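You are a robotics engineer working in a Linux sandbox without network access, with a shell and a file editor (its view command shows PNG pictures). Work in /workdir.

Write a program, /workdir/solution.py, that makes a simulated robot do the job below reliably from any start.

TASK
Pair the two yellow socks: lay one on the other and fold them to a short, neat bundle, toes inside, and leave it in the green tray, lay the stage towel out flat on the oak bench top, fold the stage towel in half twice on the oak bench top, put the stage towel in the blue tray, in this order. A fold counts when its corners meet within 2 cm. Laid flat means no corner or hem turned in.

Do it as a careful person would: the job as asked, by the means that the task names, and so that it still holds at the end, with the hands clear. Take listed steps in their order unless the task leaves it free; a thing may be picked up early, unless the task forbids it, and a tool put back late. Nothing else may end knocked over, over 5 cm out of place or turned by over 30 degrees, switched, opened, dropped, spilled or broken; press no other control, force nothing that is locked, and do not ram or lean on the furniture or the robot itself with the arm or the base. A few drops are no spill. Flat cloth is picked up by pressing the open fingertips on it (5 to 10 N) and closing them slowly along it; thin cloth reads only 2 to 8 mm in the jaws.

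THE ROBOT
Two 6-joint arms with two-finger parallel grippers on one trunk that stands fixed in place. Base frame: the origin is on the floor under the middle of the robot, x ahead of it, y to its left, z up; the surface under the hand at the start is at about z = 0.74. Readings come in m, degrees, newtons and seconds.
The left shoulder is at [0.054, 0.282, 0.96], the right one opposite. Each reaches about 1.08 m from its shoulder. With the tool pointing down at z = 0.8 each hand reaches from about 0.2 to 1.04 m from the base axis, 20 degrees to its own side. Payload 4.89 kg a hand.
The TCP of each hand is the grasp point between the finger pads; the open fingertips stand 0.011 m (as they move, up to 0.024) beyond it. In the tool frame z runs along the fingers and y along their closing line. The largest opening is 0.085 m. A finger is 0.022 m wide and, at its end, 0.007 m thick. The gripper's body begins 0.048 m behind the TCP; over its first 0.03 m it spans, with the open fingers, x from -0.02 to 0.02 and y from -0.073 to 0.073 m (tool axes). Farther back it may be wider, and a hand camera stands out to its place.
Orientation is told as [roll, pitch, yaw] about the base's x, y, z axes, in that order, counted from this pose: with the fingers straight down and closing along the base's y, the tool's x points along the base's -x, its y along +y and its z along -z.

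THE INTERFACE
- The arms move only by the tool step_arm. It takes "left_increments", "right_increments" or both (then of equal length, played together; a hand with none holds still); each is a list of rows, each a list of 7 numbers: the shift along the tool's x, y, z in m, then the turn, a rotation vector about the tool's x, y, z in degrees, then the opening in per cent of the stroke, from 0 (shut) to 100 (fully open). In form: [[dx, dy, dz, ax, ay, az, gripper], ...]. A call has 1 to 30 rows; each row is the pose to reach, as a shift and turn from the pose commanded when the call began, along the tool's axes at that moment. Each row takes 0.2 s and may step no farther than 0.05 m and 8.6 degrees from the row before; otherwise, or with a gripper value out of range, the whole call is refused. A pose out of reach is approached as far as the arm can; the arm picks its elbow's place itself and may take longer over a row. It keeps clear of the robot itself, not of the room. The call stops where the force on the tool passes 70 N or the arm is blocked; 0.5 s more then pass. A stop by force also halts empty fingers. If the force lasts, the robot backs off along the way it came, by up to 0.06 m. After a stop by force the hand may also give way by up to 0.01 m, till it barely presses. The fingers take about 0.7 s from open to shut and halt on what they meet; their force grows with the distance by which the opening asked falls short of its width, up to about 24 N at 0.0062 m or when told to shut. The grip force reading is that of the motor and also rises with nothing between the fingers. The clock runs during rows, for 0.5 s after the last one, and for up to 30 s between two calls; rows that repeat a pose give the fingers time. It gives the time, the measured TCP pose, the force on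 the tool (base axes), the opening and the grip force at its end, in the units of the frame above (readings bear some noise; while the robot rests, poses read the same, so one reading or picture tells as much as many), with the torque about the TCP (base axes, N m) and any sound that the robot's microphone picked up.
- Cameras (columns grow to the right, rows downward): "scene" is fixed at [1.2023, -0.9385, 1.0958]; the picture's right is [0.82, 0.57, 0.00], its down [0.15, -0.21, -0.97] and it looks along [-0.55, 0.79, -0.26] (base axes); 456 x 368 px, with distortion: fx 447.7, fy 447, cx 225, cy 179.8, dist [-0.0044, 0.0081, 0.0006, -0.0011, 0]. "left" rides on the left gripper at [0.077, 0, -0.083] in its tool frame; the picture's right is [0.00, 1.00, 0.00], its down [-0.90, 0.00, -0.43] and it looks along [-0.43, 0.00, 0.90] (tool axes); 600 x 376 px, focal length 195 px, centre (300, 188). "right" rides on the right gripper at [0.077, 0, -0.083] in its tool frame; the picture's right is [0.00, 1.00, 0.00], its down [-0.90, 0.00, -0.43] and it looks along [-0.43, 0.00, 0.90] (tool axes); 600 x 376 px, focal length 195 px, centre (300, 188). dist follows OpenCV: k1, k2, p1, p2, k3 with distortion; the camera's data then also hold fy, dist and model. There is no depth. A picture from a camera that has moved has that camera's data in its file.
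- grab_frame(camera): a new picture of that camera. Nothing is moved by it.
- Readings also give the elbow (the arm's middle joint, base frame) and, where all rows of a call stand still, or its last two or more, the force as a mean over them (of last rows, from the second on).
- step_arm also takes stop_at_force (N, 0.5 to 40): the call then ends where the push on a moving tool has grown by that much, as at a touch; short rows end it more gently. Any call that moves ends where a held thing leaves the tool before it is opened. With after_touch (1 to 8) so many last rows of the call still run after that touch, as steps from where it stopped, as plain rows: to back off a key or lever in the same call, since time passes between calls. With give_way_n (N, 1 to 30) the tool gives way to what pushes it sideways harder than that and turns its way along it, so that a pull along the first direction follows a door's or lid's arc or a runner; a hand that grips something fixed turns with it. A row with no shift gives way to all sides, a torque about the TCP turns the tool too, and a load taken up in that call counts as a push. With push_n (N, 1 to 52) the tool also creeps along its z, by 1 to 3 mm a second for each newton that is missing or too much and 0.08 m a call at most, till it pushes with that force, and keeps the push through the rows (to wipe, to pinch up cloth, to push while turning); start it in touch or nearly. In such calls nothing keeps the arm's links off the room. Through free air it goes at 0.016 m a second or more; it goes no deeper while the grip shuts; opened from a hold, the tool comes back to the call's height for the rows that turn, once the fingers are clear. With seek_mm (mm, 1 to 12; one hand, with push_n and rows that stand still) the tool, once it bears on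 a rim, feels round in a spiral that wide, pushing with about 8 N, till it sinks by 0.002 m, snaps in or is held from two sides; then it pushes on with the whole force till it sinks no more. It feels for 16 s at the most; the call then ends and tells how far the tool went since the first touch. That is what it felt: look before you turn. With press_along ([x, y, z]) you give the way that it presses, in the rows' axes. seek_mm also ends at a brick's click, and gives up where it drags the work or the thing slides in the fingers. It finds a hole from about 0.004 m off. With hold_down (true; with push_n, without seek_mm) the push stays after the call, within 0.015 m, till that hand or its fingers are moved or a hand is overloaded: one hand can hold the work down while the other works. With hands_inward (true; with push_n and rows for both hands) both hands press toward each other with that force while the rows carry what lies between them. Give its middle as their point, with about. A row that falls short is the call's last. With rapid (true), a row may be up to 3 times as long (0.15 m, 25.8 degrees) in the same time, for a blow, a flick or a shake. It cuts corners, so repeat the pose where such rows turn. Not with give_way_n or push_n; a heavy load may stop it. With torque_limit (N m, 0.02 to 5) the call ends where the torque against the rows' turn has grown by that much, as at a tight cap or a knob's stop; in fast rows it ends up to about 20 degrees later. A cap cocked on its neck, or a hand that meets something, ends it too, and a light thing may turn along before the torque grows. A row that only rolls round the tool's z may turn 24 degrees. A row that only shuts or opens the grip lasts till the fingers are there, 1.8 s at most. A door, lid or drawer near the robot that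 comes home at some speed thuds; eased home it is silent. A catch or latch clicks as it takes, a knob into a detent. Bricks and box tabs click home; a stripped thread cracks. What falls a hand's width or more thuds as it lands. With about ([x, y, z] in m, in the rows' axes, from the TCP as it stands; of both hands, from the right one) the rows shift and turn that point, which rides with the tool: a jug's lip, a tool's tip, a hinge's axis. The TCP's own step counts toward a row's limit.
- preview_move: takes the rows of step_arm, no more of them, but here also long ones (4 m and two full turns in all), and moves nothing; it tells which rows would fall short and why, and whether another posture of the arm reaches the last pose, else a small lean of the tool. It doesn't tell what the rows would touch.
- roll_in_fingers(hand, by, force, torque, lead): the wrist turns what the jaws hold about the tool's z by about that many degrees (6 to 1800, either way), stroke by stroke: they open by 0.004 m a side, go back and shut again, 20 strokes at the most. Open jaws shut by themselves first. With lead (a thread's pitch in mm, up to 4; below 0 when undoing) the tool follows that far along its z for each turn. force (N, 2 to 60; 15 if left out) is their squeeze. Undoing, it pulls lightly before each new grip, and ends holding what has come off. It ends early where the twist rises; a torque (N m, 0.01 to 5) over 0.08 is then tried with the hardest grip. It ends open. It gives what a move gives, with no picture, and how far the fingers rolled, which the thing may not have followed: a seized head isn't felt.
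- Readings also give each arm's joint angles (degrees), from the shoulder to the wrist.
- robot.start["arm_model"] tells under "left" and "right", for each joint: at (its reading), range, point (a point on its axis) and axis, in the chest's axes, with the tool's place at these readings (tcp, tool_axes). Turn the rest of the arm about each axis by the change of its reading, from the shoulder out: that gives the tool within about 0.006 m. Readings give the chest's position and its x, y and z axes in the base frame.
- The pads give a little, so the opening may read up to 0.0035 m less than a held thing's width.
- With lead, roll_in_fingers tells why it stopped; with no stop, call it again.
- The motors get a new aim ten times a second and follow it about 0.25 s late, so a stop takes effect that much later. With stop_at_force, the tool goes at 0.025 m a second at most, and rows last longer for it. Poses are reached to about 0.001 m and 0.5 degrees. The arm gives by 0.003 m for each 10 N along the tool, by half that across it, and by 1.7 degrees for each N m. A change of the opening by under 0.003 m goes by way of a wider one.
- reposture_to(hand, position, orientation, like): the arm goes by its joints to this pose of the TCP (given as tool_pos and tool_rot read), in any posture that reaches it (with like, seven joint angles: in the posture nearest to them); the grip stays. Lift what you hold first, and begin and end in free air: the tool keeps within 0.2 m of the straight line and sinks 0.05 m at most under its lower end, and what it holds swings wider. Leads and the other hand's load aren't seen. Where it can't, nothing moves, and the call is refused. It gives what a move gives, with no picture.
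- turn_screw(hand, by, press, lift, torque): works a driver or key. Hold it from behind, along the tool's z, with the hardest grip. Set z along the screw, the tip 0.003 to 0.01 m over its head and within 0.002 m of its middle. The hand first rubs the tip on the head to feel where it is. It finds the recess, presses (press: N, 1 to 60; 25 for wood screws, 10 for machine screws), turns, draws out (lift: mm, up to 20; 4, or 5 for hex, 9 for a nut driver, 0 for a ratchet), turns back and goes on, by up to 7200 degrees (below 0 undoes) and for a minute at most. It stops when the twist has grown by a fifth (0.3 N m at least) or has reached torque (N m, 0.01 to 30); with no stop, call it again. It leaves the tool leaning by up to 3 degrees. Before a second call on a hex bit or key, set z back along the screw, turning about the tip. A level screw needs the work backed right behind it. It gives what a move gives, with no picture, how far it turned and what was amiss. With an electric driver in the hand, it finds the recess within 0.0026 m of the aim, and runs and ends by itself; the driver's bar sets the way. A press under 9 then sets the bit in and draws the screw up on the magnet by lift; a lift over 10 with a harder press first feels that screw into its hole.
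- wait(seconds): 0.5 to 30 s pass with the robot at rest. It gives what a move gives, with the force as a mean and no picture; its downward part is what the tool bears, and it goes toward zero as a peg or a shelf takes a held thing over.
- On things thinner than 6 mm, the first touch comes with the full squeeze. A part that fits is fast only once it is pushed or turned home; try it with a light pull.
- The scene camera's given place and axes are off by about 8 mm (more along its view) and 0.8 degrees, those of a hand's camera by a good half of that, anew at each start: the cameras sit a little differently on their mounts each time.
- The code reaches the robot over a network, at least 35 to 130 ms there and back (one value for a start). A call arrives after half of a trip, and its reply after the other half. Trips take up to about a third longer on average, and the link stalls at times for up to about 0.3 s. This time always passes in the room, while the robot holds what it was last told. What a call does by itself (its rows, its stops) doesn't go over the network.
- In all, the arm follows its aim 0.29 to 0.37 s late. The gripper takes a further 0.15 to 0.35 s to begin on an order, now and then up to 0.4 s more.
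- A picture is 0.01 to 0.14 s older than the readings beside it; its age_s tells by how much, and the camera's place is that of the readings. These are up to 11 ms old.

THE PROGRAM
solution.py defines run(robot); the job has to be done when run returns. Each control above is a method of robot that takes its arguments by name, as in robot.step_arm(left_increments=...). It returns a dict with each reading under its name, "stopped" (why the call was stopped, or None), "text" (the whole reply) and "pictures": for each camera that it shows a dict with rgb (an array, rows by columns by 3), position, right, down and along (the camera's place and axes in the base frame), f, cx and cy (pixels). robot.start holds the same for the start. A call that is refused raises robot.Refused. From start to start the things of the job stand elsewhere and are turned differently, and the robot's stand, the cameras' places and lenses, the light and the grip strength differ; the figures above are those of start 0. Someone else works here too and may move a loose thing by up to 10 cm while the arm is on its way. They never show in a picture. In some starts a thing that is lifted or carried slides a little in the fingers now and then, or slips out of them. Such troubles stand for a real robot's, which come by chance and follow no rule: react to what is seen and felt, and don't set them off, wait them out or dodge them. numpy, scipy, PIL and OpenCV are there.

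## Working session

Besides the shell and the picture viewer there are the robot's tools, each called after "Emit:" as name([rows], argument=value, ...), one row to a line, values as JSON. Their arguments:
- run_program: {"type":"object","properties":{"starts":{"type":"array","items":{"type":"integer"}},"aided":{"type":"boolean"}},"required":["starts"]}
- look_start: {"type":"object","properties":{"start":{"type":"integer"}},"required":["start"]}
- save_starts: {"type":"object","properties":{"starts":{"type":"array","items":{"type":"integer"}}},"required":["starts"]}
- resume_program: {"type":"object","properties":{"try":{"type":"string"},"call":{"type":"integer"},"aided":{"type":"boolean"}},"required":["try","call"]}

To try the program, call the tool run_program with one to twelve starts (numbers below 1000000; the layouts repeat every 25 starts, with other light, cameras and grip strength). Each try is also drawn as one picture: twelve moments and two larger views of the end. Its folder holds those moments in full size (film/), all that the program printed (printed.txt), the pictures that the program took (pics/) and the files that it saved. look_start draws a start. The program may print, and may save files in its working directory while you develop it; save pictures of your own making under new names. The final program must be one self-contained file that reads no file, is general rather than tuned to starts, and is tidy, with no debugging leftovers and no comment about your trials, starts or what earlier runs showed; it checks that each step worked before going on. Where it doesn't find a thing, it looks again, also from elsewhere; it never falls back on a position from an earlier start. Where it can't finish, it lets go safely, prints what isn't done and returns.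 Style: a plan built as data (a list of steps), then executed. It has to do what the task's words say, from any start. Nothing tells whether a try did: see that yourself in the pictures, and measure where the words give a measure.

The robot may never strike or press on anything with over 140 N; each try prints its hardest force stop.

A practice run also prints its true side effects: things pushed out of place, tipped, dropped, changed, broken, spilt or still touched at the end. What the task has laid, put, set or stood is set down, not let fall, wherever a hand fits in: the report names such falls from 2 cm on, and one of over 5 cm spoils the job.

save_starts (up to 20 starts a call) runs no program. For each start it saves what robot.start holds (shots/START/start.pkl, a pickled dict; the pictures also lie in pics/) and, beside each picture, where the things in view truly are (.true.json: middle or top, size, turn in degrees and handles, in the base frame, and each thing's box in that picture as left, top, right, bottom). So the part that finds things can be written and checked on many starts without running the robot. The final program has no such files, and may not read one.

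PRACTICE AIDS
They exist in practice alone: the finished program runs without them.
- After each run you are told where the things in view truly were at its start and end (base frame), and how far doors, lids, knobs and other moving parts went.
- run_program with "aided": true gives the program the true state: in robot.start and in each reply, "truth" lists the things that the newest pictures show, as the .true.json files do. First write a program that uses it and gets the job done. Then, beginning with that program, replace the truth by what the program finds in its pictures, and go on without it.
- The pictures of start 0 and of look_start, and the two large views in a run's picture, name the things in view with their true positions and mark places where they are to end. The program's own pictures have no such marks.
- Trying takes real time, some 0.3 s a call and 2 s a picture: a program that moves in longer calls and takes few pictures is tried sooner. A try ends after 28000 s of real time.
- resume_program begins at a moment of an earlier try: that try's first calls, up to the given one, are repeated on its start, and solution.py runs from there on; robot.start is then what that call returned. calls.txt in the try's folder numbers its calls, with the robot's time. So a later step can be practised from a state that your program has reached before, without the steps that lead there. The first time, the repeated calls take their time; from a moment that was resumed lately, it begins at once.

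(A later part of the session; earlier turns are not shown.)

```bash
cd /workdir/dev; cat vision.py socksee.py towelsee.py; cat lg.sh fl.sh; cat cv.py
```

```text
# ---------------------------------------------------------------- seeing

CAMERA_PLACE = np.array([0.077, 0.0, -0.083])
CAMERA_AXES = np.array([[0, 1, 0], [-0.903, 0, -0.43], [-0.43, 0, 0.903]])
OAK = np.log([208.0, 165.0, 117.0])


def disc(radius):
    return cv2.getStructuringElement(cv2.MORPH_ELLIPSE, (2 * radius + 1, 2 * radius + 1))


def parts_of(mask):
    """The connected parts of a mask, the largest first."""
    count, labels, stats, _ = cv2.connectedComponentsWithStats(mask.astype(np.uint8), connectivity=4)
    return [labels == i + 1 for i in np.argsort(-stats[1:, cv2.CC_STAT_AREA])[:8]]


class Camera:
    """A hand camera, with what has been learnt of its mount and of its colours."""

    def __init__(self):
        self.shift, self.oak = np.zeros(3), OAK

    def learn_colours(self, picture):
        """Takes the commonest oak-like colour on the bench's plane as the one that all others are told from."""
        for spread in (0.22, 0.12, 0.07):
            top = TopView(picture, self, (BENCH_X, (-1.0, 1.0)), BENCH, 0.008)
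            like = top.seen & (np.hypot(top.red, top.yellow) < spread) & (np.abs(top.light) < 0.6)
            if like.sum() > 200:
                self.oak = np.median(top.logs[like], axis=0)

    def learn_mount(self, picture):
        """Finds the camera's offset from where the open fingertips appear; tells whether both were plain to see."""
        def pixels(points, shift=0.0):
            seen = (np.array(points) - CAMERA_PLACE - shift) @ CAMERA_AXES.T
            return np.array([picture["cx"], picture["cy"]]) + picture["f"] * seen[:, :2] / seen[:, 2:]

        bright = picture["rgb"].max(axis=2).astype(np.float32)
        steps = np.arange(-22, 22.1, 0.25)
        shifts = np.stack(np.meshgrid(steps, steps), -1).reshape(-1, 1, 2)
        corners, found = [], []
        for s in (-1, 1):
            pad = [[-0.008, s * 0.0425, 0.011], [0.011, s * 0.0425, 0.011],
                   [0.011, s * 0.0495, 0.011], [0.011, s * 0.0495, -0.004]]
            line = pixels(pad)
            spots = np.concatenate([np.linspace(a, b, 10)[1:-1] for a, b in zip(line, line[1:])])
            out = np.repeat([-s * left_of(unit(b - a)) for a, b in zip(line, line[1:])], 8, axis=0)
            deep, inside, outside, clear = (
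                map_coordinates(bright, (spots + shifts + out * d).transpose(2, 0, 1)[::-1], order=1)
                for d in (-4, -1.5, 1.5, 4))
            score = (np.sqrt(np.clip((outside - inside) / (clear + 10), 0, 1)) - 0.3 * deep / (clear + 10)).mean(axis=1)
            if score.max() < 0.4:
                return False
            corners.append(pad[1])
            found.append(line[1] + shifts[score.argmax(), 0])
        fit = least_squares(lambda shift: (pixels(corners, shift) - found).ravel(), np.zeros(3))
        if np.abs(fit.fun).max() > 1.5 or np.abs(fit.x).max() > 0.016:
            return False
        self.shift = fit.x
        return True

    def frame(self, picture):
        axes = np.array([picture["right"], picture["down"], picture["along"]])
        return np.array(picture["position"]) + axes.T @ CAMERA_AXES @ self.shift, axes

    def project(self, picture, points):
        place, axes = self.frame(picture)
        seen = (points - place) @ axes.T
        depth = np.maximum(seen[..., 2:], 1e-3)
        return np.array([picture["cx"], picture["cy"]]) + picture["f"] * seen[..., :2] / depth


class TopView:
    """A picture laid out on a level plane, with its colours counted from that of the oak."""

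    def __init__(self, picture, camera, window, z, cell=0.002):
        self.origin, self.cell, self.z = np.array([window[0][0], window[1][0]]), cell, z
        self.eye = camera.frame(picture)[0]
        self.grid = np.stack(np.meshgrid(*(np.arange(a, b, cell) for a, b in window), indexing="ij"), -1)
        spots = camera.project(picture, np.dstack([self.grid, np.full(self.grid.shape[:2], z)])).astype(np.float32)
        column, row = spots[..., 0], spots[..., 1]
        height, width = picture["rgb"].shape[:2]
        breadth = np.interp(row, [200, 222, 240, 376], [22, 26, 75, 290]) + 1000 * picture.get("gap", FULL_GAP)
        fingers = (np.abs(column - picture["cx"]) < breadth) & (row > 200)
        self.seen = (column >= 0) & (column <= width - 1) & (row >= 0) & (row <= height - 1) & ~fingers
        smooth = cv2.GaussianBlur(picture["rgb"].astype(np.float32), (0, 0), 0.7)
        self.logs = np.log(cv2.remap(smooth, column, row, cv2.INTER_LINEAR) + 8)
        r, g, b = np.moveaxis(self.logs - camera.oak, -1, 0)
        self.red, self.yellow, self.light = r - g, g - b, g

    def hide(self, box):
        """Counts a box, and what lies behind it, as unseen."""
        foot = np.array([box.point(a, b, 0.004) for a in (-1, 1) for b in (-1, 1)])
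        rim = self.eye[:2] + (foot - self.eye[:2]) * (self.eye[2] - self.z) / max(self.eye[2] - box.top, 0.02)
        self.seen &= ~self.filled(cv2.convexHull(np.vstack([foot, rim]).astype(np.float32))[:, 0])

    def tidy(self, mask, close=0.003, clear=0.003):
        mask = cv2.morphologyEx((mask & self.seen).astype(np.uint8), cv2.MORPH_CLOSE, disc(round(close / self.cell)))
        return cv2.morphologyEx(mask, cv2.MORPH_OPEN, disc(round(clear / self.cell))) > 0

    def coloured(self, name):
        red, yellow, light = self.red, self.yellow, self.light
        return self.tidy({
            "oak": (np.abs(red) < 0.12) & (np.abs(yellow) < 0.17) & (light > -0.9),
            "sock": (yellow > 0.22) & (np.abs(red) < 0.2) & (light > -0.9),
            "blue": (red < -0.33) & (yellow < -0.42) & (light > -1.5),
            "green": (red < -0.3) & (yellow > -0.25) & (light > -1.7),
            "grey": (np.abs(yellow - self.grey()) < 0.055) & (np.abs(red + 0.23) < 0.11) & (light > -1.3),
        }[name])

    def grey(self):
        """The tint of the basket, the coldest of the neutral things."""
        neutral = self.seen & (np.abs(self.red + 0.23) < 0.1) & (np.abs(self.yellow + 0.41) < 0.13) & (self.light > -1)
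        return np.percentile(self.yellow[neutral], 30) if neutral.any() else -0.39

    def area(self, mask):
        return mask.sum() * self.cell ** 2

    def cut_off(self, mask):
        """The share of a shape's edge that borders on the unseen."""
        edge = (cv2.dilate(mask.astype(np.uint8), disc(2)) > 0) & ~mask
        return (edge & ~self.seen).sum() / max(edge.sum(), 1)

    def outline(self, mask):
        lines, _ = cv2.findContours(mask.astype(np.uint8), cv2.RETR_EXTERNAL, cv2.CHAIN_APPROX_NONE)
        return self.origin + max(lines, key=len)[:, 0, ::-1] * self.cell

    def filled(self, polygon):
        mask = np.zeros(self.seen.shape, np.uint8)
        corners = np.round((np.asarray(polygon) - self.origin)[:, ::-1] / self.cell * 16).astype(np.int32)
        return cv2.fillPoly(mask, [corners], 1, shift=4) > 0

    def at(self, values, points):
        index = np.moveaxis((np.asarray(points) - self.origin) / self.cell, -1, 0)
        return map_coordinates(values.astype(np.float32), index, order=1, mode="nearest")


class Box:
    """An open box on the bench. Its first axis points away from the robot, its second to the left."""

    def __init__(self, points, height):
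        (x, y), (a, b), angle = cv2.minAreaRect(np.asarray(points, np.float32) * 1000)
        turn = wrap(angle, 90)
        self.centre, self.top = np.array([x, y]) / 1000, BENCH + height
        self.axes = np.array([way(turn), way(turn + 90)])
        self.half = np.array([a, b] if abs(wrap(angle - turn, 180)) < 45 else [b, a]) / 2000

    def point(self, ahead, left, margin=0.0):
        return self.centre + ((self.half + margin) * [ahead, left]) @ self.axes

    def outside(self, points):
        """How far points lie outside the walls; below zero within them."""
        return (np.abs((np.asarray(points)[..., :2] - self.centre) @ self.axes.T) - self.half).max(axis=-1)

    def clearance(self, points):
        return np.maximum(np.abs(self.outside(points) + 0.003) - 0.003, points[..., 2] - self.top).min()


def find_box(picture, camera, colour, height, least):
    """The box of that colour: what shows it both at the height of its rim and at that of its foot."""
    rim, foot = (TopView(picture, camera, ((BENCH_X[0], 1.2), (-1.0, 1.0)), BENCH + z, 0.003) for z in (height, 0.002))
    hulls = []
    for top in (rim, foot):
        parts = parts_of(top.coloured(colour))
        if not parts:
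            return None
        hulls.append(top.filled(cv2.convexHull(top.outline(parts[0]).astype(np.float32))[:, 0]))
    mask = hulls[0] & hulls[1]
    if rim.area(mask) < least:
        return None
    box = Box(rim.outline(mask), height)
    return box if rim.area(mask) > 0.88 * 4 * box.half.prod() else None

# ---------------------------------------------------------------- socks

class Sock:
    """A sock lying flat. Its own axes start mid-cuff and run down the leg and toward the hollow side."""

    SHAPE = np.array([[0, -41], [190, -43], [220, -31], [245, -6], [337, 124], [336, 166], [315, 182], [262, 169],
                      [192, 66], [170, 52], [140, 44], [0, 41]]) / 1000

    def __init__(self, origin, turn, mirror):
        self.origin, self.turn, self.mirror = np.array(origin, float), turn, mirror
        self.axes = np.array([way(turn), way(turn + 90 * mirror)])
        self.misfit = 0.0

    def point(self, own):
        return self.origin + np.asarray(own) @ self.axes

    def way(self, own_heading):
        return way(own_heading) @ self.axes

    def outline(self):
        return self.point(self.SHAPE)

    def reversed(self):
        """The same bend with cuff and toe exchanged."""
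        return Sock(self.point((0.32, 0.176)), heading(self.way(235)), -self.mirror)


def signed_distance(top, mask):
    inside, outside = (cv2.distanceTransform(m.astype(np.uint8), cv2.DIST_L2, 5) for m in (mask, ~mask))
    return (outside - inside + np.where(mask, 0.5, -0.5)) * top.cell


def settle_sock(top, distance, sock):
    """Shifts and turns a sock's outline until it lies on the edge of the yellow."""
    shape = np.vstack([Sock.SHAPE, Sock.SHAPE[:1]])
    rim = np.concatenate([np.linspace(a, b, int(dist(a, b) / 0.005), endpoint=False) for a, b in zip(shape, shape[1:])])

    def misses(p):
        points = Sock(p[:2], p[2] * 300, sock.mirror).point(rim)
        return top.at(distance, points) * (top.at(top.seen, points) > 0.99)

    fit = least_squares(misses, [*sock.origin, sock.turn / 300], loss="cauchy", f_scale=0.003, diff_step=1e-4)
    best = Sock(fit.x[:2], fit.x[2] * 300, sock.mirror)
    best.misfit = float(np.minimum(np.abs(fit.fun), 0.008).mean())
    return best


def find_socks(top, count):
    """The flat socks that fit the yellow best."""
    mask = top.coloured("sock")
    distance = signed_distance(top, mask)
    evidence, step, socks = np.where(top.seen, mask * 2.0 - 1, 0).astype(np.float32), 3, []
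    size = int(0.23 / (top.cell * step))
    for _ in range(count):
        small = cv2.blur(evidence, (step, step))[::step, ::step]
        best = (0.0, None)
        for mirror in (1, -1):
            for turn in range(0, 360, 5):
                middle = Sock((0, 0), turn, mirror).point((0.175, 0.06))
                corners = Sock(-middle, turn, mirror).outline()[:, ::-1] / (top.cell * step) + size
                stencil = cv2.fillPoly(np.zeros((2 * size + 1,) * 2, np.float32), [np.int32(corners * 16)], 1.0, shift=4)
                score = cv2.filter2D(small, -1, stencil / stencil.sum(), borderType=cv2.BORDER_CONSTANT)
                if score.max() > best[0]:
                    spot = top.origin + np.array(np.unravel_index(score.argmax(), score.shape)) * top.cell * step
                    best = (score.max(), Sock(spot - middle, turn, mirror))
        if best[0] < 0.55:
            break
        sock = min((settle_sock(top, distance, s) for s in (best[1], best[1].reversed())), key=lambda s: s.misfit)
        evidence[top.filled(sock.outline())] = -0.3
        socks.append(sock)
    return socks

# ---------------------------------------------------------------- towel

TOWEL_WIDTH, TOWEL_LENGTH, STRIPE_INSET = 0.298, 0.436, 0.037


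class Corner:
    """A corner of the towel that lies open, with the ways inward along its short and its long edge."""

    def __init__(self, xy, turn, mirror, score=0.0):
        self.xy, self.mirror, self.score = np.array(xy), mirror, score
        self.short, self.long = way(turn), way(turn + 90 * mirror)


def towel_in(top, ground):
    """The towel's shape against the given ground, and its red stripes."""
    stripes = (top.red > -0.04) & (top.yellow < -0.2) & (top.red - top.yellow > 0.3) & top.seen
    if ground == "grey":
        cloth = (top.yellow > top.grey() + 0.045) & (top.yellow < -0.12)
    else:
        cloth = (top.red + top.yellow < -0.3) & (top.red > -0.33) & (top.light > -0.9)
    return top.tidy(cloth | stripes, 0.004, 0.004), stripes


def find_corners(top, cloth, stripes):
    """Places where two edges meet squarely and a stripe runs beside one of them, the surest first."""
    size = int(0.07 / top.cell)
    offsets = np.stack(np.meshgrid(*[np.arange(-size, size + 1) * top.cell] * 2, indexing="ij"), -1)
    ground, cloth, stripes = (m.astype(np.float32) for m in (top.seen & ~cloth, cloth, stripes))
    poses, best, index = [], np.zeros(cloth.shape, np.float32), np.zeros(cloth.shape, int)

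    def share(values, stencil):
        return cv2.filter2D(values, -1, stencil.astype(np.float32) / stencil.sum(), borderType=cv2.BORDER_CONSTANT)

    for mirror in (1, -1):
        for turn in range(0, 360, 6):
            a, b = offsets @ way(turn), offsets @ way(turn + 90 * mirror)
            near, depth = (a < 0.055) & (b < 0.04), np.minimum(a, b)
            score = (share(cloth, near & (depth > 0) & (depth < 0.01)) * share(ground, near & (depth < 0) & (depth > -0.01))) ** 2
            score *= np.clip(0.3 + 1.5 * share(stripes, near & (b > 0) & (np.abs(a - STRIPE_INSET) < 0.007)), 0, 1)
            index[score > best] = len(poses)
            best = np.maximum(best, score)
            poses.append((turn, mirror))
    corners = []
    while len(corners) < 4 and best.max() > 0.45:
        spot = np.unravel_index(best.argmax(), best.shape)
        corners.append(Corner(top.grid[spot], *poses[index[spot]], best[spot]))
        best[np.linalg.norm(top.grid - top.grid[spot], axis=-1) < 0.04] = 0
    return corners


def sharpened(outline, corner):
    """Where the straight edges on both sides of a rounded corner of an outline meet."""
    index = int(np.linalg.norm(outline - corner, axis=1).argmin())
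    lines = []
    for sense in (1, -1):
        run = outline[(index + sense * np.arange(min(40, len(outline) // 4))) % len(outline)]
        run = run[np.abs(np.linalg.norm(run - corner, axis=1) - 0.03) < 0.021]
        if len(run) < 5:
            return np.array(corner)
        dx, dy, x, y = cv2.fitLine(run.astype(np.float32), cv2.DIST_L2, 0, 0.01, 0.01).ravel()
        lines.append((-dy, dx, dx * y - dy * x))
    normals, offsets = np.array(lines)[:, :2], np.array(lines)[:, 2]
    if abs(np.linalg.det(normals)) < 0.7:
        return np.array(corner)
    meeting = np.linalg.solve(normals, offsets)
    return meeting if dist(meeting, corner) < 0.015 else np.array(corner)


class Sheet:
    """The towel's outline on the bench. Its corners run near right, far right, far left, near left."""

    def __init__(self, top, mask):
        self.outline, self.area = top.outline(mask), top.area(mask)
        frame = Box(self.outline, 0)
        self.centre, self.axes, self.size = frame.centre, frame.axes, 2 * frame.half
        own = (self.outline - self.centre) @ self.axes.T
        tips = [self.outline[(own @ d).argmax()] for d in ((-1, -1), (1, -1), (1, 1), (-1, 1))]
        self.corners = np.array([sharpened(self.outline, tip) for tip in tips], float)
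        self.sides = np.linalg.norm(np.roll(self.corners, -1, axis=0) - self.corners, axis=1)
        self.bluntness = max(dist(tip, frame.point(*np.sign((tip - self.centre) @ self.axes.T))) for tip in tips)

    def excess(self, ahead, across):
        """By how much the sides are longer than they should be."""
        return self.sides - [ahead, across, ahead, across]

    def far_edge(self, spot):
        """The point of the outline that lies straight ahead of a spot within it."""
        own = (self.outline - spot) @ self.axes.T
        return self.outline[np.where(np.abs(own[:, 1]) < 0.003, own[:, 0], -1).argmax()]
#!/bin/sh
# lg.sh dir [from-pattern] : condensed log
awk -v p="${2:-==}" '$0~p{f=1} f' /workdir/runs/$1/log.txt | grep -v '^look' | awk '/TRUE/{k=$0; if(k==a||k==b) next; b=a; a=k} {print}' | sed -e 's/ e\[[^]]*\]//g' -e 's/\([[ -]\)0\./\1./g' | cut -c1-260
#!/bin/sh
for d in "$@"; do echo "### $d"; /workdir/dev/lg.sh $d '== halve' | grep -E 'TRUE (held|released)|^tabs|TROUBLE|n2 .*r: |variant|mend' | sed -e 's/ s[0-9]* l\[[^]]*\]//g' | cut -c1-200; done
# cv.py out cols half cell z globs : top views centred on the focus (or true cloth)
exec(open('/workdir/dev/ld.py').read())
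out,cols,half,cell,z=sys.argv[1],int(sys.argv[2]),float(sys.argv[3]),float(sys.argv[4]),float(sys.argv[5])
ims=[];L=[]
for f in files(*sys.argv[6:]):
    p,c=get(f); q=[t for t in p['truth'] or [] if ('towel' if 'towel' in f else 'sock') in t['name']]
    ctr=np.array(q[0]['centre'][:2]) if q else p['focus'][0]
    t=TopView(p,c,[(ctr[0]-half,ctr[0]+half),(ctr[1]-half,ctr[1]+half)],z,cell); im=pic(t)
    im=np.clip(255*(im/np.percentile(im,99.5))**1.7,0,255).astype(np.uint8)
    for x in np.arange(.5,1.2,.05):
        for y in np.arange(-.8,.7,.05): cv2.drawMarker(im,tuple(map(int,px(t,(x,y)))),(255,60,0),0,3)
    ims.append(im); L.append(lab(f)+' %.2f %.2f'%tuple(ctr))
show(ims,cols,out,L)
```

Emit:
run_program(starts=[13,29,48,19,8,25,2,12], aided=true)

```text
start 13: the program ran to its end; ended at 262 s after 97 calls; force stops 0; side effects: gig sock on the floor; gig sock on the floor; picture: runs/021_start13/film.png
truly, at the start (base frame, m): green tray inside top [0.93, -0.31, 0.744], turned -83.0 degrees; yellow sock middle [0.89, 0.051, 0.742]; yellow sock middle [0.73, 0.018, 0.743]; stage towel middle [0.809, 0.452, 0.768]; oak bench top top [0.949, -0.1, 0.74], turned -90.0 degrees; blue tray inside top [0.7, -0.359, 0.744], turned -90.0 degrees; grey basket middle [0.855, 0.46, 0.775], turned -90.0 degrees; blue tray middle [0.7, -0.359, 0.757], turned -90.0 degrees
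truly, at the end (base frame, m): green tray inside top [0.93, -0.31, 0.744], turned -83.0 degrees; yellow sock middle [0.348, 0.079, 0.025]; yellow sock middle [0.334, 0.042, 0.006]; stage towel middle [0.842, 0.532, 0.762]; oak bench top top [0.949, -0.1, 0.74], turned -90.0 degrees; blue tray inside top [0.7, -0.359, 0.744], turned -90.0 degrees; blue tray middle [0.7, -0.359, 0.757], turned -90.0 degrees; grey basket middle [0.855, 0.46, 0.775], turned -90.0 degrees
lay the towel out flat: no room to take the towel
lay the towel out flat: no room to take the towel
lay the towel out flat: no room to take the towel
Not done: lay the towel out flat; fold the towel in half; fold the towel in half again; put the towel in the blue tray

start 29: the program ran to its end; ended at 177 s after 93 calls; force stops 0; side effects: gig sock on the floor; gig sock on the floor; picture: runs/021_start29/film.png
truly, at the start (base frame, m): green tray inside top [0.924, -0.422, 0.744], turned -91.0 degrees; yellow sock middle [0.729, -0.055, 0.742]; yellow sock middle [0.891, -0.069, 0.743]; stage towel middle [0.808, 0.353, 0.767]; oak bench top top [0.949, -0.2, 0.74], turned -90.0 degrees; blue tray inside top [0.701, -0.424, 0.744], turned -88.0 degrees; grey basket middle [0.848, 0.371, 0.775], turned -91.0 degrees; blue tray middle [0.701, -0.424, 0.757], turned -88.0 degrees
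truly, at the end (base frame, m): green tray inside top [0.924, -0.422, 0.744], turned -91.0 degrees; yellow sock middle [0.35, -0.056, 0.007]; yellow sock middle [0.405, -0.123, 0.016]; stage towel middle [0.685, -0.42, 0.76]; oak bench top top [0.949, -0.2, 0.74], turned -90.0 degrees; blue tray inside top [0.701, -0.424, 0.744], turned -88.0 degrees; blue tray middle [0.701, -0.424, 0.757], turned -88.0 degrees; grey basket middle [0.844, 0.37, 0.775], turned -92.0 degrees

start 48: the program ran to its end; ended at 187 s after 93 calls; force stops 0; side effects: gig sock on the floor; gig sock on the floor; picture: runs/021_start48/film.png
truly, at the start (base frame, m): green tray inside top [0.944, -0.47, 0.744], turned -84.0 degrees; yellow sock middle [0.891, -0.095, 0.742]; yellow sock middle [0.68, -0.134, 0.743]; stage towel middle [0.808, 0.302, 0.768]; oak bench top top [0.95, -0.25, 0.74], turned -90.0 degrees; blue tray inside top [0.698, -0.552, 0.744], turned -89.0 degrees; blue tray middle [0.698, -0.552, 0.757], turned -89.0 degrees
truly, at the end (base frame, m): green tray inside top [0.944, -0.47, 0.744], turned -84.0 degrees; yellow sock middle [0.392, -0.153, 0.016]; yellow sock middle [0.412, -0.18, 0.008]; stage towel middle [0.694, -0.548, 0.758]; oak bench top top [0.95, -0.25, 0.74], turned -90.0 degrees; blue tray inside top [0.698, -0.552, 0.744], turned -89.0 degrees; blue tray middle [0.698, -0.552, 0.757], turned -89.0 degrees; grey basket middle [0.824, 0.326, 0.775], turned -90.0 degrees

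start 19: the program ran to its end; ended at 207 s after 99 calls; force stops 0; side effects: gig sock on the floor; gig sock on the floor; picture: runs/021_start19/film.png
truly, at the start (base frame, m): green tray inside top [0.943, -0.372, 0.744], turned -94.0 degrees; yellow sock middle [0.939, 0.017, 0.742]; yellow sock middle [0.68, -0.041, 0.743]; stage towel middle [0.809, 0.403, 0.768]; oak bench top top [0.949, -0.15, 0.74], turned -90.0 degrees; blue tray inside top [0.691, -0.416, 0.744], turned -90.0 degrees; grey basket middle [0.852, 0.404, 0.775], turned -90.0 degrees
truly, at the end (base frame, m): green tray inside top [0.943, -0.372, 0.744], turned -94.0 degrees; yellow sock middle [0.358, -0.06, 0.015]; yellow sock middle [0.345, -0.123, 0.008]; stage towel middle [0.671, -0.405, 0.758]; oak bench top top [0.949, -0.15, 0.74], turned -90.0 degrees; blue tray inside top [0.691, -0.416, 0.744], turned -90.0 degrees; blue tray middle [0.691, -0.416, 0.757], turned -90.0 degrees; grey basket middle [0.852, 0.404, 0.775], turned -90.0 degrees
Not done: put the towel in the blue tray

start 8: the program ran to its end; ended at 197 s after 99 calls; force stops 0; side effects: gig sock on the floor; gig sock on the floor; picture: runs/021_start8/film.png
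truly, at the start (base frame, m): green tray inside top [0.934, -0.298, 0.744], turned -93.0 degrees; yellow sock middle [0.73, 0.052, 0.742]; yellow sock middle [0.94, 0.028, 0.743]; stage towel middle [0.808, 0.453, 0.767]; oak bench top top [0.949, -0.1, 0.74], turned -90.0 degrees; blue tray inside top [0.692, -0.326, 0.744], turned -90.0 degrees; blue tray middle [0.692, -0.326, 0.757], turned -90.0 degrees
truly, at the end (base frame, m): green tray inside top [0.934, -0.298, 0.744], turned -93.0 degrees; yellow sock middle [0.375, 0.102, 0.01]; yellow sock middle [0.331, 0.116, 0.016]; stage towel middle [0.672, -0.323, 0.759]; oak bench top top [0.949, -0.1, 0.74], turned -90.0 degrees; blue tray inside top [0.692, -0.326, 0.744], turned -90.0 degrees; blue tray middle [0.692, -0.326, 0.757], turned -90.0 degrees; grey basket middle [0.815, 0.457, 0.775], turned -87.0 degrees
Not done: put the towel in the blue tray

start 25: the program ran to its end; ended at 202 s after 99 calls; force stops 0; side effects: gig sock on the floor; gig sock on the floor; picture: runs/021_start25/film.png
truly, at the start (base frame, m): green tray inside top [0.943, -0.358, 0.744], turned -87.0 degrees; yellow sock middle [0.729, 0.008, 0.742]; yellow sock middle [0.891, 0.009, 0.743]; stage towel middle [0.809, 0.403, 0.768]; oak bench top top [0.949, -0.15, 0.74], turned -90.0 degrees; blue tray inside top [0.711, -0.434, 0.744], turned -89.0 degrees
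truly, at the end (base frame, m): green tray inside top [0.943, -0.358, 0.744], turned -87.0 degrees; yellow sock middle [0.385, -0.058, 0.008]; yellow sock middle [0.383, -0.033, 0.014]; stage towel middle [0.689, -0.41, 0.761]; oak bench top top [0.949, -0.15, 0.74], turned -90.0 degrees; blue tray inside top [0.711, -0.434, 0.744], turned -89.0 degrees; blue tray middle [0.711, -0.434, 0.757], turned -89.0 degrees; grey basket middle [0.833, 0.406, 0.775], turned -94.0 degrees
Not done: put the towel in the blue tray

start 2: the program ran to its end; ended at 187 s after 93 calls; force stops 0; side effects: gig sock on the floor; gig sock on the floor; picture: runs/021_start2/film.png
truly, at the start (base frame, m): green tray inside top [0.927, -0.47, 0.744], turned -90.0 degrees; yellow sock middle [0.729, -0.099, 0.742]; yellow sock middle [0.89, -0.144, 0.743]; stage towel middle [0.809, 0.303, 0.767]; oak bench top top [0.949, -0.25, 0.74], turned -90.0 degrees; blue tray inside top [0.696, -0.503, 0.744], turned -87.0 degrees; grey basket middle [0.836, 0.304, 0.775], turned -84.0 degrees; blue tray middle [0.696, -0.503, 0.757], turned -87.0 degrees
truly, at the end (base frame, m): yellow sock middle [0.393, -0.097, 0.007]; yellow sock middle [0.405, -0.071, 0.015]; stage towel middle [0.696, -0.495, 0.758]; oak bench top top [0.949, -0.25, 0.74], turned -90.0 degrees; blue tray inside top [0.696, -0.503, 0.744], turned -87.0 degrees; blue tray middle [0.696, -0.503, 0.757], turned -87.0 degrees; grey basket middle [0.837, 0.304, 0.775], turned -84.0 degrees

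start 12: the program ran to its end; ended at 196 s after 99 calls; force stops 0; side effects: gig sock on the floor; gig sock on the floor; picture: runs/021_start12/film.png
truly, at the start (base frame, m): green tray inside top [0.935, -0.39, 0.744], turned -93.0 degrees; yellow sock middle [0.729, -0.053, 0.742]; yellow sock middle [0.891, -0.062, 0.743]; stage towel middle [0.809, 0.352, 0.768]; oak bench top top [0.949, -0.2, 0.74], turned -90.0 degrees; blue tray inside top [0.693, -0.428, 0.744], turned -90.0 degrees; blue tray middle [0.693, -0.428, 0.757], turned -90.0 degrees
truly, at the end (base frame, m): green tray inside top [0.935, -0.39, 0.744], turned -93.0 degrees; yellow sock middle [0.33, -0.053, 0.008]; yellow sock middle [0.367, -0.117, 0.02]; stage towel middle [0.68, -0.414, 0.76]; oak bench top top [0.949, -0.2, 0.74], turned -90.0 degrees; blue tray inside top [0.693, -0.428, 0.744], turned -90.0 degrees; blue tray middle [0.693, -0.428, 0.757], turned -90.0 degrees; grey basket middle [0.842, 0.32, 0.775], turned -89.0 degrees
Not done: put the towel in the blue tray
```

```bash
cd /workdir; for s in 13 29 48 19 8 25 2 12; do echo "### $s"; dev/lg.sh 021_start$s '== spread' | grep -E 'RESULT|peel|shift|^grip|VERDICT|TROUBLE|TRUE released|^corners' | cut -c1-250; done
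```

```text
### 13
corners [[[.912, .342], .812, -1, 114.0], [[.642, .362], .81, 1, 66.0], [[.96, .496], .515, 1, -126.0]]
grip left .007 [-5.481, -2.44] [.028, .04, 6] 0
shift [.794, .429] [.068, .026]
corners [[[.98, .354], .858, -1, 114.0], [[.696, .366], .844, 1, 72.0], [[.988, .556], .779, -1, 114.0], [[.976, .6], .473, 1, -84.0]]
grip left .016 [-1.683, -3.595] [.028, .037, 3] 0
shift [.848, .448] [.018, .017]
corners [[[.704, .368], .888, 1, 72.0], [[.992, .356], .832, -1, 114.0], [[.976, .61], .478, -1, 138.0]]
grip left .022 [.682, -8.907] [.028, .037, 3] 0
shift [.856, .453] [.012, .022]
corners [[[.708, .376], .84, 1, 66.0], [[.994, .342], .827, -1, 102.0], [[.95, .622], .773, 1, -90.0]]
grip left .026 [1.643, -22.158] [.028, .037, 3] 0
shift [.862, .452] [.003, .025]
TROUBLE no room to take the towel
VERDICT lay the towel out flat None
corners [[[.71, .372], .879, 1, 72.0], [[.954, .622], .829, 1, -90.0], [[.996, .34], .787, -1, 102.0], [[.876, .622], .474, -1, -90.0]]
grip left .025 [2.141, -24.504] [.028, .037, 3] 0
shift [.862, .456] [.001, .026]
corners [[[.718, .384], .856, 1, 72.0], [[1.0, .352], .803, -1, 102.0], [[.96, .622], .787, 1, -90.0], [[.872, .622], .516, -1, -90.0]]
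grip left .024 [3.71, -31.885] [.028, .037, 3] 0
shift [.866, .466] [.0, .025]
corners [[[.72, .384], .854, 1, 72.0], [[.948, .622], .59, 1, -90.0], [[1.004, .362], .529, -1, 102.0], [[.87, .622], .492, -1, -90.0]]
grip left .023 [3.901, -14.264] [.028, .037, 3] 15
shift [.865, .469] [-.014, .021]
corners [[[.718, .374], .799, 1, 78.0], [[.948, .622], .549, 1, -90.0], [[1.002, .376], .528, -1, 114.0], [[.87, .622], .462, -1, -90.0]]
grip left .024 [2.884, -13.853] [.028, .037, 3] 0
shift [.857, .471] [-.019, .017]
TROUBLE no room to take the towel
VERDICT lay the towel out flat None
corners [[[.716, .364], .818, 1, 84.0], [[1.0, .396], .666, -1, 120.0], [[.946, .622], .572, 1, -90.0], [[.87, .622], .474, -1, -90.0]]
grip left .024 [2.29, -9.967] [.028, .037, 3] 0
shift [.846, .475] [-.003, .025]
corners [[[.722, .366], .835, 1, 90.0], [[1.002, .414], .588, -1, 120.0], [[.92, .622], .526, 1, -90.0]]
grip left .024 [2.938, -11.089] [.028, .037, 3] 0
shift [.843, .483] [-.02, .015]
corners [[[.716, .358], .9, 1, 90.0], [[.996, .426], .827, -1, 126.0]]
grip left .029 [2.081, -13.072] [.028, .04, 6] 0
shift [.834, .482] [-.002, .025]
corners [[[.722, .358], .893, 1, 96.0], [[.998, .442], .695, -1, 126.0]]
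grip left .029 [2.927, -14.236] [.028, .04, 6] 0
shift [.831, .488] [-.002, .025]
TROUBLE no room to take the towel
VERDICT lay the towel out flat None
### 29
corners [[[.914, .246], .822, -1, 114.0], [[.638, .256], .787, 1, 72.0]]
grip left .015 [-.6, -13.403] [.028, .04, 6] 0
shift [.79, .328] [.06, .032]
corners [[[.676, .276], .875, 1, 66.0], [[.96, .254], .874, -1, 108.0]]
grip left .019 [-3.883, -7.465] [.028, .04, 6] 0
grip right .007 [2.18, 7.825] [.028, .037, 3] 15
VERDICT lay the towel out flat good
   TRUE released [.739, -.033, .746] [[.634, -.184, .76], [.839, -.181, .744], [.843, .118, .758], [.63, .114, .744]] top .76 sides [.205, .299, .213, .298]
RESULT 1 {'left': [.014, .004, -.002], 'right': [.007, .005, -.0]}
VERDICT fold the towel in half good
peel left 0 111
peel right 0 111
   TRUE released [.739, .039, .751] [[.63, -.035, .744], [.843, -.035, .754], [.845, .111, .757], [.629, .108, .745]] top .773 sides [.213, .146, .216, .143]
RESULT 2 {'left': [.034, -.006, -.02], 'right': [.034, .001, .012]}
VERDICT fold the towel in half again good
peel right 0 113
VERDICT put the towel in the blue tray good
### 48
corners [[[.638, .208], .85, 1, 66.0], [[.914, .19], .817, -1, 114.0]]
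grip left .008 [-.6, -13.403] [.028, .04, 6] 0
shift [.792, .278] [.042, .042]
corners [[[.95, .2], .862, -1, 108.0], [[.662, .218], .847, 1, 72.0]]
grip left .014 [-4.059, -6.923] [.028, .04, 6] 0
grip right .008 [2.853, -.927] [.028, .037, 3] 0
VERDICT lay the towel out flat good
   TRUE released [.733, -.116, .746] [[.634, -.27, .76], [.848, -.252, .752], [.832, .035, .761], [.623, .028, .758]] top .761 sides [.215, .287, .209, .298]
RESULT 1 {'left': [.022, .002, .002], 'right': [.01, -.004, .0]}
VERDICT fold the towel in half good
peel left 0 111
peel right 0 111
   TRUE released [.727, -.036, .753] [[.617, -.099, .743], [.826, -.114, .764], [.833, .038, .756], [.626, .044, .769]] top .78 sides [.21, .152, .207, .143]
RESULT 2 {'left': [.034, .013, -.005], 'right': [.034, .003, .001]}
VERDICT fold the towel in half again good
peel right 0 111
VERDICT put the towel in the blue tray good
### 19
corners [[[.912, .29], .852, -1, 114.0], [[.642, .306], .837, 1, 66.0], [[.958, .446], .549, 1, -126.0], [[.936, .412], .486, -1, 60.0]]
grip left .013 [-5.481, -2.44] [.028, .04, 6] 0
shift [.793, .375] [.063, .015]
corners [[[.672, .322], .858, 1, 60.0], [[.944, .282], .845, -1, 114.0]]
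grip left .01 [-5.481, -2.44] [.028, .04, 6] 0
shift [.833, .38] [.032, .022]
corners [[[.976, .304], .882, -1, 120.0], [[.708, .33], .83, 1, 66.0]]
grip left .024 [-2.073, -8.41] [.028, .04, 6] 0
grip right .006 [11.651, 18.792] [.028, .037, 3] 0
VERDICT lay the towel out flat good
   TRUE released [.733, .001, .746] [[.644, -.157, .761], [.856, -.129, .75], [.82, .157, .761], [.612, .139, .745]] top .761 sides [.214, .288, .209, .298]
RESULT 1 {'left': [.029, -.008, .003], 'right': [.005, .007, .011]}
VERDICT fold the towel in half good
peel left 0 111
peel right 0 111
   TRUE released [.717, .084, .753] [[.609, .015, .744], [.823, .012, .752], [.818, .167, .751], [.61, .163, .763]] top .778 sides [.214, .155, .208, .148]
RESULT 2 {'left': [.034, .026, -.002], 'right': [.034, .012, .003]}
VERDICT fold the towel in half again good
peel right 0 110
VERDICT put the towel in the blue tray bad
### 8
corners [[[.64, .362], .894, 1, 66.0], [[.914, .35], .855, -1, 114.0], [[.962, .5], .549, 1, -126.0]]
grip left .013 [-5.481, -2.44] [.028, .04, 6] 0
shift [.793, .431] [.031, .021]
corners [[[.644, .366], .878, 1, 66.0], [[.924, .342], .83, -1, 108.0], [[.962, .506], .675, -1, 90.0]]
grip left .012 [-5.706, -1.854] [.028, .04, 6] 0
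shift [.804, .44] [.026, .028]
corners [[[.672, .388], .856, 1, 66.0], [[.95, .362], .817, -1, 108.0]]
grip left .023 [-5.706, -1.854] [.028, .04, 6] 0
grip right .004 [8.748, 30.117] [.028, .04, 6] 15
VERDICT lay the towel out flat good
   TRUE released [.731, .051, .746] [[.634, -.103, .759], [.838, -.095, .745], [.828, .204, .761], [.619, .195, .757]] top .761 sides [.204, .299, .209, .298]
RESULT 1 {'left': [.025, .0, .002], 'right': [.012, -.002, -.002]}
VERDICT fold the towel in half good
peel left 0 111
peel right 0 111
   TRUE released [.722, .136, .753] [[.614, .066, .743], [.827, .067, .751], [.827, .216, .75], [.615, .213, .76]] top .776 sides [.213, .149, .212, .147]
RESULT 2 {'left': [.034, .014, .007], 'right': [.034, .013, .002]}
VERDICT fold the towel in half again good
peel right 0 110
VERDICT put the towel in the blue tray bad
### 25
corners [[[.912, .295], .834, -1, 114.0], [[.634, .311], .828, 1, 66.0], [[.956, .441], .486, 1, -132.0]]
grip left .017 [-5.481, -2.44] [.028, .04, 6] 0
shift [.79, .378] [.04, .006]
corners [[[.926, .281], .839, -1, 108.0], [[.648, .323], .814, 1, 60.0], [[.956, .453], .78, -1, 96.0], [[.96, .497], .561, 1, -102.0]]
grip left .012 [-5.706, -1.854] [.028, .04, 6] 0
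shift [.809, .38] [.027, .018]
corners [[[.676, .331], .841, 1, 60.0], [[.952, .281], .811, -1, 102.0]]
grip left .022 [-5.477, -3.089] [.028, .04, 6] 0
grip right .007 [13.017, 10.546] [.028, .04, 6] 0
VERDICT lay the towel out flat good
   TRUE released [.734, -.036, .747] [[.626, -.188, .745], [.845, -.171, .743], [.843, .11, .753], [.626, .111, .743]] top .765 sides [.22, .281, .217, .299]
RESULT 1 {'left': [.028, .025, -.0], 'right': [.025, .016, .014]}
VERDICT fold the towel in half good
peel left 0 110
peel right 0 110
   TRUE released [.733, .048, .754] [[.626, -.025, .744], [.833, -.013, .75], [.852, .128, .748], [.623, .115, .769]] top .779 sides [.207, .142, .229, .14]
RESULT 2 {'left': [.034, -.008, .002], 'right': [.034, .001, -.012]}
VERDICT fold the towel in half again good
peel right 0 113
VERDICT put the towel in the blue tray bad
### 2
corners [[[.636, .212], .869, 1, 66.0], [[.916, .192], .848, -1, 114.0], [[.96, .348], .531, 1, -126.0], [[.938, .314], .472, -1, 60.0]]
grip left .012 [-5.481, -2.44] [.028, .04, 6] 0
shift [.793, .276] [.057, .028]
corners [[[.954, .182], .872, -1, 102.0], [[.672, .234], .808, 1, 60.0]]
grip left .019 [-2.052, -4.777] [.028, .037, 3] 0
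grip right .008 [4.15, -4.811] [.028, .04, 6] 0
VERDICT lay the towel out flat good
   TRUE released [.734, -.118, .746] [[.64, -.273, .759], [.855, -.253, .75], [.826, .033, .761], [.617, .025, .757]] top .761 sides [.216, .287, .209, .299]
RESULT 1 {'left': [.027, -.0, -.002], 'right': [.005, .009, .013]}
VERDICT fold the towel in half good
peel left 0 110
peel right 0 110
   TRUE released [.721, -.025, .752] [[.606, -.085, .748], [.819, -.106, .746], [.829, .052, .743], [.632, .068, .763]] top .778 sides [.214, .158, .198, .155]
RESULT 2 {'left': [.034, .044, -.02], 'right': [.034, .02, .001]}
VERDICT fold the towel in half again good
peel right 0 111
VERDICT put the towel in the blue tray good
### 12
corners [[[.91, .238], .843, -1, 108.0], [[.642, .258], .826, 1, 72.0], [[.96, .394], .511, 1, -132.0]]
grip left .038 [-5.706, -1.854] [.028, .04, 6] 0
shift [.794, .33] [.051, .002]
corners [[[.94, .222], .909, -1, 102.0], [[.662, .274], .896, 1, 60.0], [[.97, .426], .635, -1, 108.0]]
grip left .032 [-5.775, -1.691] [.028, .04, 6] 0
shift [.825, .33] [.031, .005]
corners [[[.956, .208], .853, -1, 96.0], [[.688, .288], .842, 1, 54.0], [[.942, .48], .531, 1, -90.0]]
grip left .032 [-2.528, -4.652] [.028, .037, 3] 0
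grip right .008 [10.592, 4.37] [.028, .04, 6] 0
VERDICT lay the towel out flat good
   TRUE released [.739, -.069, .746] [[.628, -.217, .758], [.842, -.211, .752], [.85, .079, .751], [.635, .082, .743]] top .759 sides [.214, .29, .215, .299]
RESULT 1 {'left': [.005, -.0, .002], 'right': [.014, -.006, -.002]}
VERDICT fold the towel in half good
peel left 0 113
peel right 0 113
   TRUE released [.736, .007, .752] [[.622, -.061, .753], [.835, -.072, .756], [.849, .074, .75], [.631, .077, .743]] top .781 sides [.213, .147, .218, .138]
RESULT 2 {'left': [.034, -.001, .001], 'right': [.034, .002, .014]}
VERDICT fold the towel in half again good
peel right 0 113
VERDICT put the towel in the blue tray bad
```

```bash
cd /workdir/dev; python3 cv.py a 4 .16 .001 .752 '021_start*:quarter,stow_towel'; ls view | head -30
```

```text
ls: cannot access 'view': No such file or directory
```

```bash
cd /workdir; ls view | head; cat dev/ld.py; ls runs/021_start13 runs/021_start19
```

```text
a.png
b.png
m.png
o.png
ortho.png
starts0.png
starts1.png
starts2.png
starts3.png
starts4.png
import pickle,glob,sys
def log(*a): pass
exec(''.join(open('/workdir/dev/'+f).read() for f in ['head.py','motion.py','vision.py','socksee.py','towelsee.py','prim.py','job.py']))
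def get(f):
    p=pickle.load(open(f,'rb')); c=Camera(); c.shift=p.get('shift',c.shift); c.oak=p.get('oak',c.oak); return p,c
def files(*g): return [f for a in g for f in sorted(glob.glob('/workdir/runs/'+a))]
def pic(top): return np.ascontiguousarray((np.exp(top.logs)-8).clip(0,255).astype(np.uint8)[...,::-1])
def gray(v,lo,hi): return cv2.cvtColor((np.clip((v-lo)/(hi-lo),0,1)*255).astype(np.uint8),cv2.COLOR_GRAY2BGR)
def px(top,P): return np.round((np.asarray(P)-top.origin)[...,::-1]/top.cell).astype(np.int32)
def show(ims,cols,name='a',labels=None,flip=True):
    if flip: ims=[np.ascontiguousarray(i[::-1,::-1]) for i in ims]
    for i,l in zip(ims,labels or []): cv2.putText(i,l,(3,12),0,0.42,(0,255,255),1)
    H=max(i.shape[0] for i in ims);W=max(i.shape[1] for i in ims)
    ims=[cv2.copyMakeBorder(i,0,H-i.shape[0]+2,0,W-i.shape[1]+2,0) for i in ims]
    while len(ims)%cols: ims.append(ims[0]*0)
    cv2.imwrite('/workdir/view/'+name+'.png',np.vstack([np.hstack(ims[i:i+cols]) for i in range(0,len(ims),cols)]))
def lab(f): return f.split('/')[-2].split('start')[-1]+' '+f.split('/')[-1][1:-4].replace('right','R').replace('left','L')
_files=files
def files(*g):
    out=[]
    for a in g:
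        if ':' in a:
            d,tags=a.split(':')
            for r in sorted(glob.glob('/workdir/runs/'+d)):
                for t in tags.split(','):
                    k=-1
                    if '@' in t: t,k=t.split('@'); k=int(k)
                    out+=sorted(glob.glob(r+'/v*'+t+'*.pkl'))[k:][:1]
        else: out+=_files(a)
    return out
runs/021_start13:
calls.txt
film
film.png
log.txt
pics
printed.txt
solution.py
v001_right_find_boxes.pkl
v002_left_find_boxes.pkl
v003_left_find_boxes.pkl
v004_right_find_boxes.pkl
v005_left_clear_socks.pkl
v006_left_spread_towel.pkl
v007_left_spread_towel.pkl
v008_left_spread_towel.pkl
v009_left_spread_towel.pkl
v010_left_spread_towel.pkl
v011_left_spread_towel.pkl
v012_left_spread_towel.pkl
v013_left_spread_towel.pkl
v014_left_spread_towel.pkl
v015_left_spread_towel.pkl
v016_left_spread_towel.pkl
v017_left_spread_towel.pkl

runs/021_start19:
calls.txt
film
film.png
log.txt
pics
printed.txt
solution.py
v001_left_find_boxes.pkl
v002_right_find_boxes.pkl
v003_left_find_boxes.pkl
v004_right_find_boxes.pkl
v005_right_clear_socks.pkl
v006_left_spread_towel.pkl
v007_left_spread_towel.pkl
v008_left_spread_towel.pkl
v009_right_spread_towel.pkl
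v010_right_spread_towel.pkl
v011_left_halve_towel.pkl
v012_right_halve_towel.pkl
v013_left_halve_towel.pkl
v014_right_halve_towel.pkl
v015_left_halve_towel.pkl
v016_right_halve_towel.pkl
v017_left_halve_towel.pkl
v018_left_quarter_towel.pkl
v019_right_quarter_towel.pkl
v020_left_quarter_towel.pkl
v021_right_quarter_towel.pkl
v022_left_quarter_towel.pkl
v023_right_quarter_towel.pkl
v024_left_quarter_towel.pkl
v025_right_quarter_towel.pkl
v026_left_quarter_towel.pkl
v027_right_stow_towel.pkl
v028_right_stow_towel.pkl
v029_right_stow_towel.pkl
v030_right_stow_towel.pkl
```

View /workdir/view/a.png

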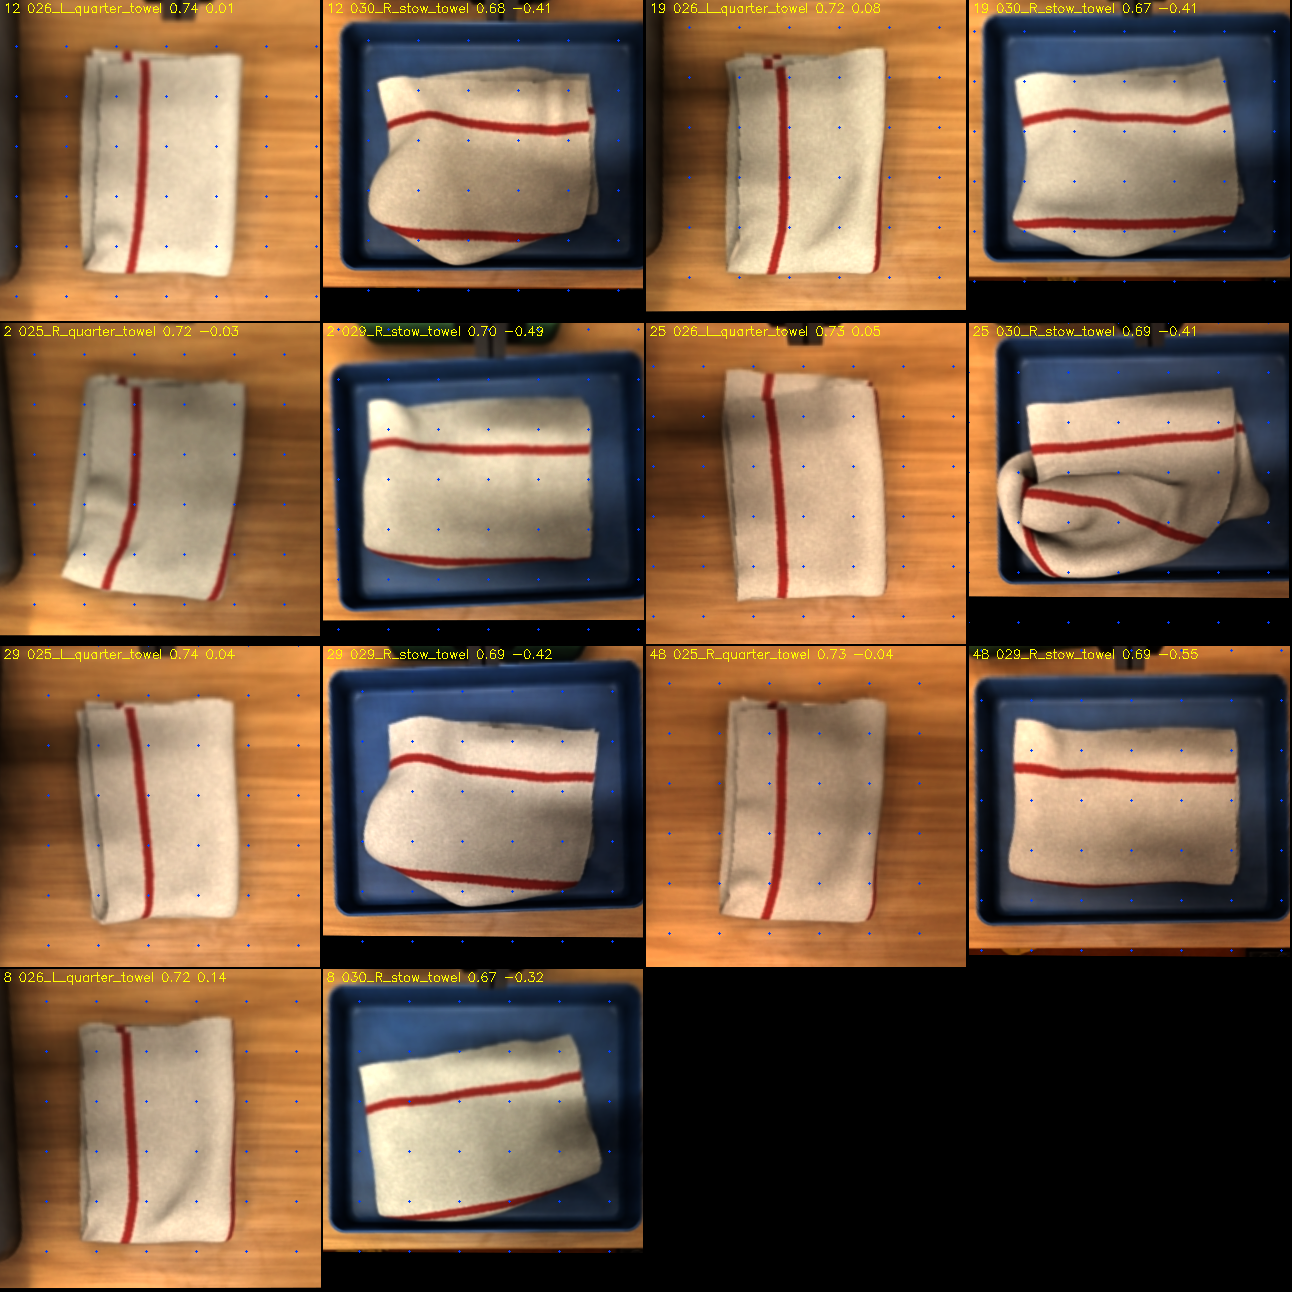

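```bash
cd /workdir; dev/lg.sh 021_start25 '== stow_towel'; tail -22 runs/021_start25/calls.txt | cut -c1-150; ls runs/021_start25/film; cat dev/pk.py
```

```text
== stow_towel
[177.8 +8] n15   l: [.55, .403, 1.05] s180 l[.0, .0] F[-.2, .1, .7] gap .0 r: [.83, .054, .86] s272 l[-11.0, 23.0] F[1.0, .7, .2] gap 55.2
   TRUE  [.733, .048, .754] [[.626, -.025, .744], [.833, -.013, .75], [.852, .128, .748], [.623, .115, .769]] top .779 sides [.207, .142, .229, .14]
confirm .1 .009
[179.4 +5] n4   r: [.83, .054, .745] s272 l[-14.0, 21.0] F[.9, .0, .7] gap 55.2
[182.3 +15] n11 {'push_n': 7.0}  r: [.81, .054, .745] s272 l[-14.0, 21.0] F[1.2, 2.0, 8.7] gap 8.0
[183.4 +5] n2   r: [.81, .054, .757] s272 l[-14.0, 21.0] F[-.2, -.8, 3.5] gap 7.7
[184.8 +7] n4   r: [.775, .052, .805] s272 l[-14.0, 21.0] F[.2, -.7, .9] gap 7.1
   TRUE  [.728, .048, .764] [[.632, -.025, .743], [.807, -.004, .793], [.822, .104, .749], [.626, .115, .769]] top .822 sides [.176, .109, .196, .14]
peel right 0 113
[190.0 +26] n21   r: [.71, -.175, .988] s180 l[.0, .0] F[.1, -.3, .1] gap 6.5
   TRUE  [.692, -.177, .886] [[.656, -.252, .806], [.77, -.201, .96], [.762, -.131, .971], [.642, -.1, .806]] top 1.006 sides [.125, .07, .124, .153]
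tray again [[-.001, -.002], [.002, -.001]]
[194.3 +21] n17   r: [.71, -.502, .764] s180 l[.0, .0] F[-.6, .3, 3.1] gap 7.2
[195.8 +6] n3   r: [.71, -.502, .765] s180 l[.0, .0] F[.1, -.5, .2] gap 13.9
[198.4 +8] n10   r: [.71, -.523, .835] s180 l[.0, .0] F[-.5, 1.0, .5] gap 57.7
[200.1 +3] n5   l: [.55, .403, 1.05] s180 l[.0, .0] F[.1, .3, .4] gap .0 r: [.742, -.436, .92] s180 l[.0, .0] F[.6, .4, -.7] gap .1
   TRUE  [.689, -.41, .761] [[.663, -.541, .762], [.779, -.508, .769], [.763, -.312, .762], [.602, -.324, .748]] top .806 sides [.121, .197, .161, .225]
find towel [.71, -.436] .28 area .039 cut .0
sheet [[.659, -.556], [.784, -.511], [.768, -.316], [.59, -.333]] sides [.133, .195, .179, .233] size [.185, .266] blunt .058 area .039
VERDICT put the towel in the blue tray bad
[202.1 +5] n6   l: [.55, .403, 1.05] s180 l[.0, .0] F[.7, -.4, .2] gap .0 r: [.55, -.437, 1.05] s180 l[.0, .0] F[.1, -.3, -.1] gap .1
78 166.0 s step_arm
79 168.7 s step_arm
80 168.8 s grab_frame
81 168.9 s grab_frame
82 170.4 s step_arm
83 173.8 s step_arm
84 173.9 s grab_frame
85 177.8 s step_arm
86 177.9 s grab_frame
87 179.4 s step_arm
88 182.3 s step_arm
89 183.4 s step_arm
90 184.8 s step_arm
91 184.9 s grab_frame
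92 190.0 s step_arm
93 190.1 s grab_frame
94 194.3 s step_arm
95 195.8 s step_arm
96 198.4 s step_arm
97 200.1 s step_arm
98 200.2 s grab_frame
99 202.1 s step_arm
00_0s.png
01_13s.png
02_32s.png
03_43s.png
04_66s.png
05_80s.png
06_100s.png
07_112s.png
08_138s.png
09_156s.png
10_190s.png
11_202s.png
# pk.py out cols scale pkl-globs...
import sys,cv2,numpy as np,glob,os,pickle
out,cols,sc=sys.argv[1],int(sys.argv[2]),float(sys.argv[3])
fs=[f for a in sys.argv[4:] for f in sorted(glob.glob(a))]
ims=[]
for f in fs:
    im=np.ascontiguousarray(pickle.load(open(f,'rb'))['rgb'][...,::-1]); im=cv2.resize(im,None,fx=sc,fy=sc,interpolation=cv2.INTER_AREA if sc<1 else cv2.INTER_CUBIC)
    cv2.putText(im,f.split('/')[-2][-7:]+' '+os.path.basename(f)[:-4],(4,14),0,0.5,(0,255,255),1); ims.append(im)
H=max(i.shape[0] for i in ims);W=max(i.shape[1] for i in ims)
ims=[cv2.copyMakeBorder(i,0,H-i.shape[0],0,W-i.shape[1],0) for i in ims]
while len(ims)%cols: ims.append(ims[0]*0)
cv2.imwrite('/workdir/view/'+out+'.png',np.vstack([np.hstack(ims[i:i+cols]) for i in range(0,len(ims),cols)]))
```

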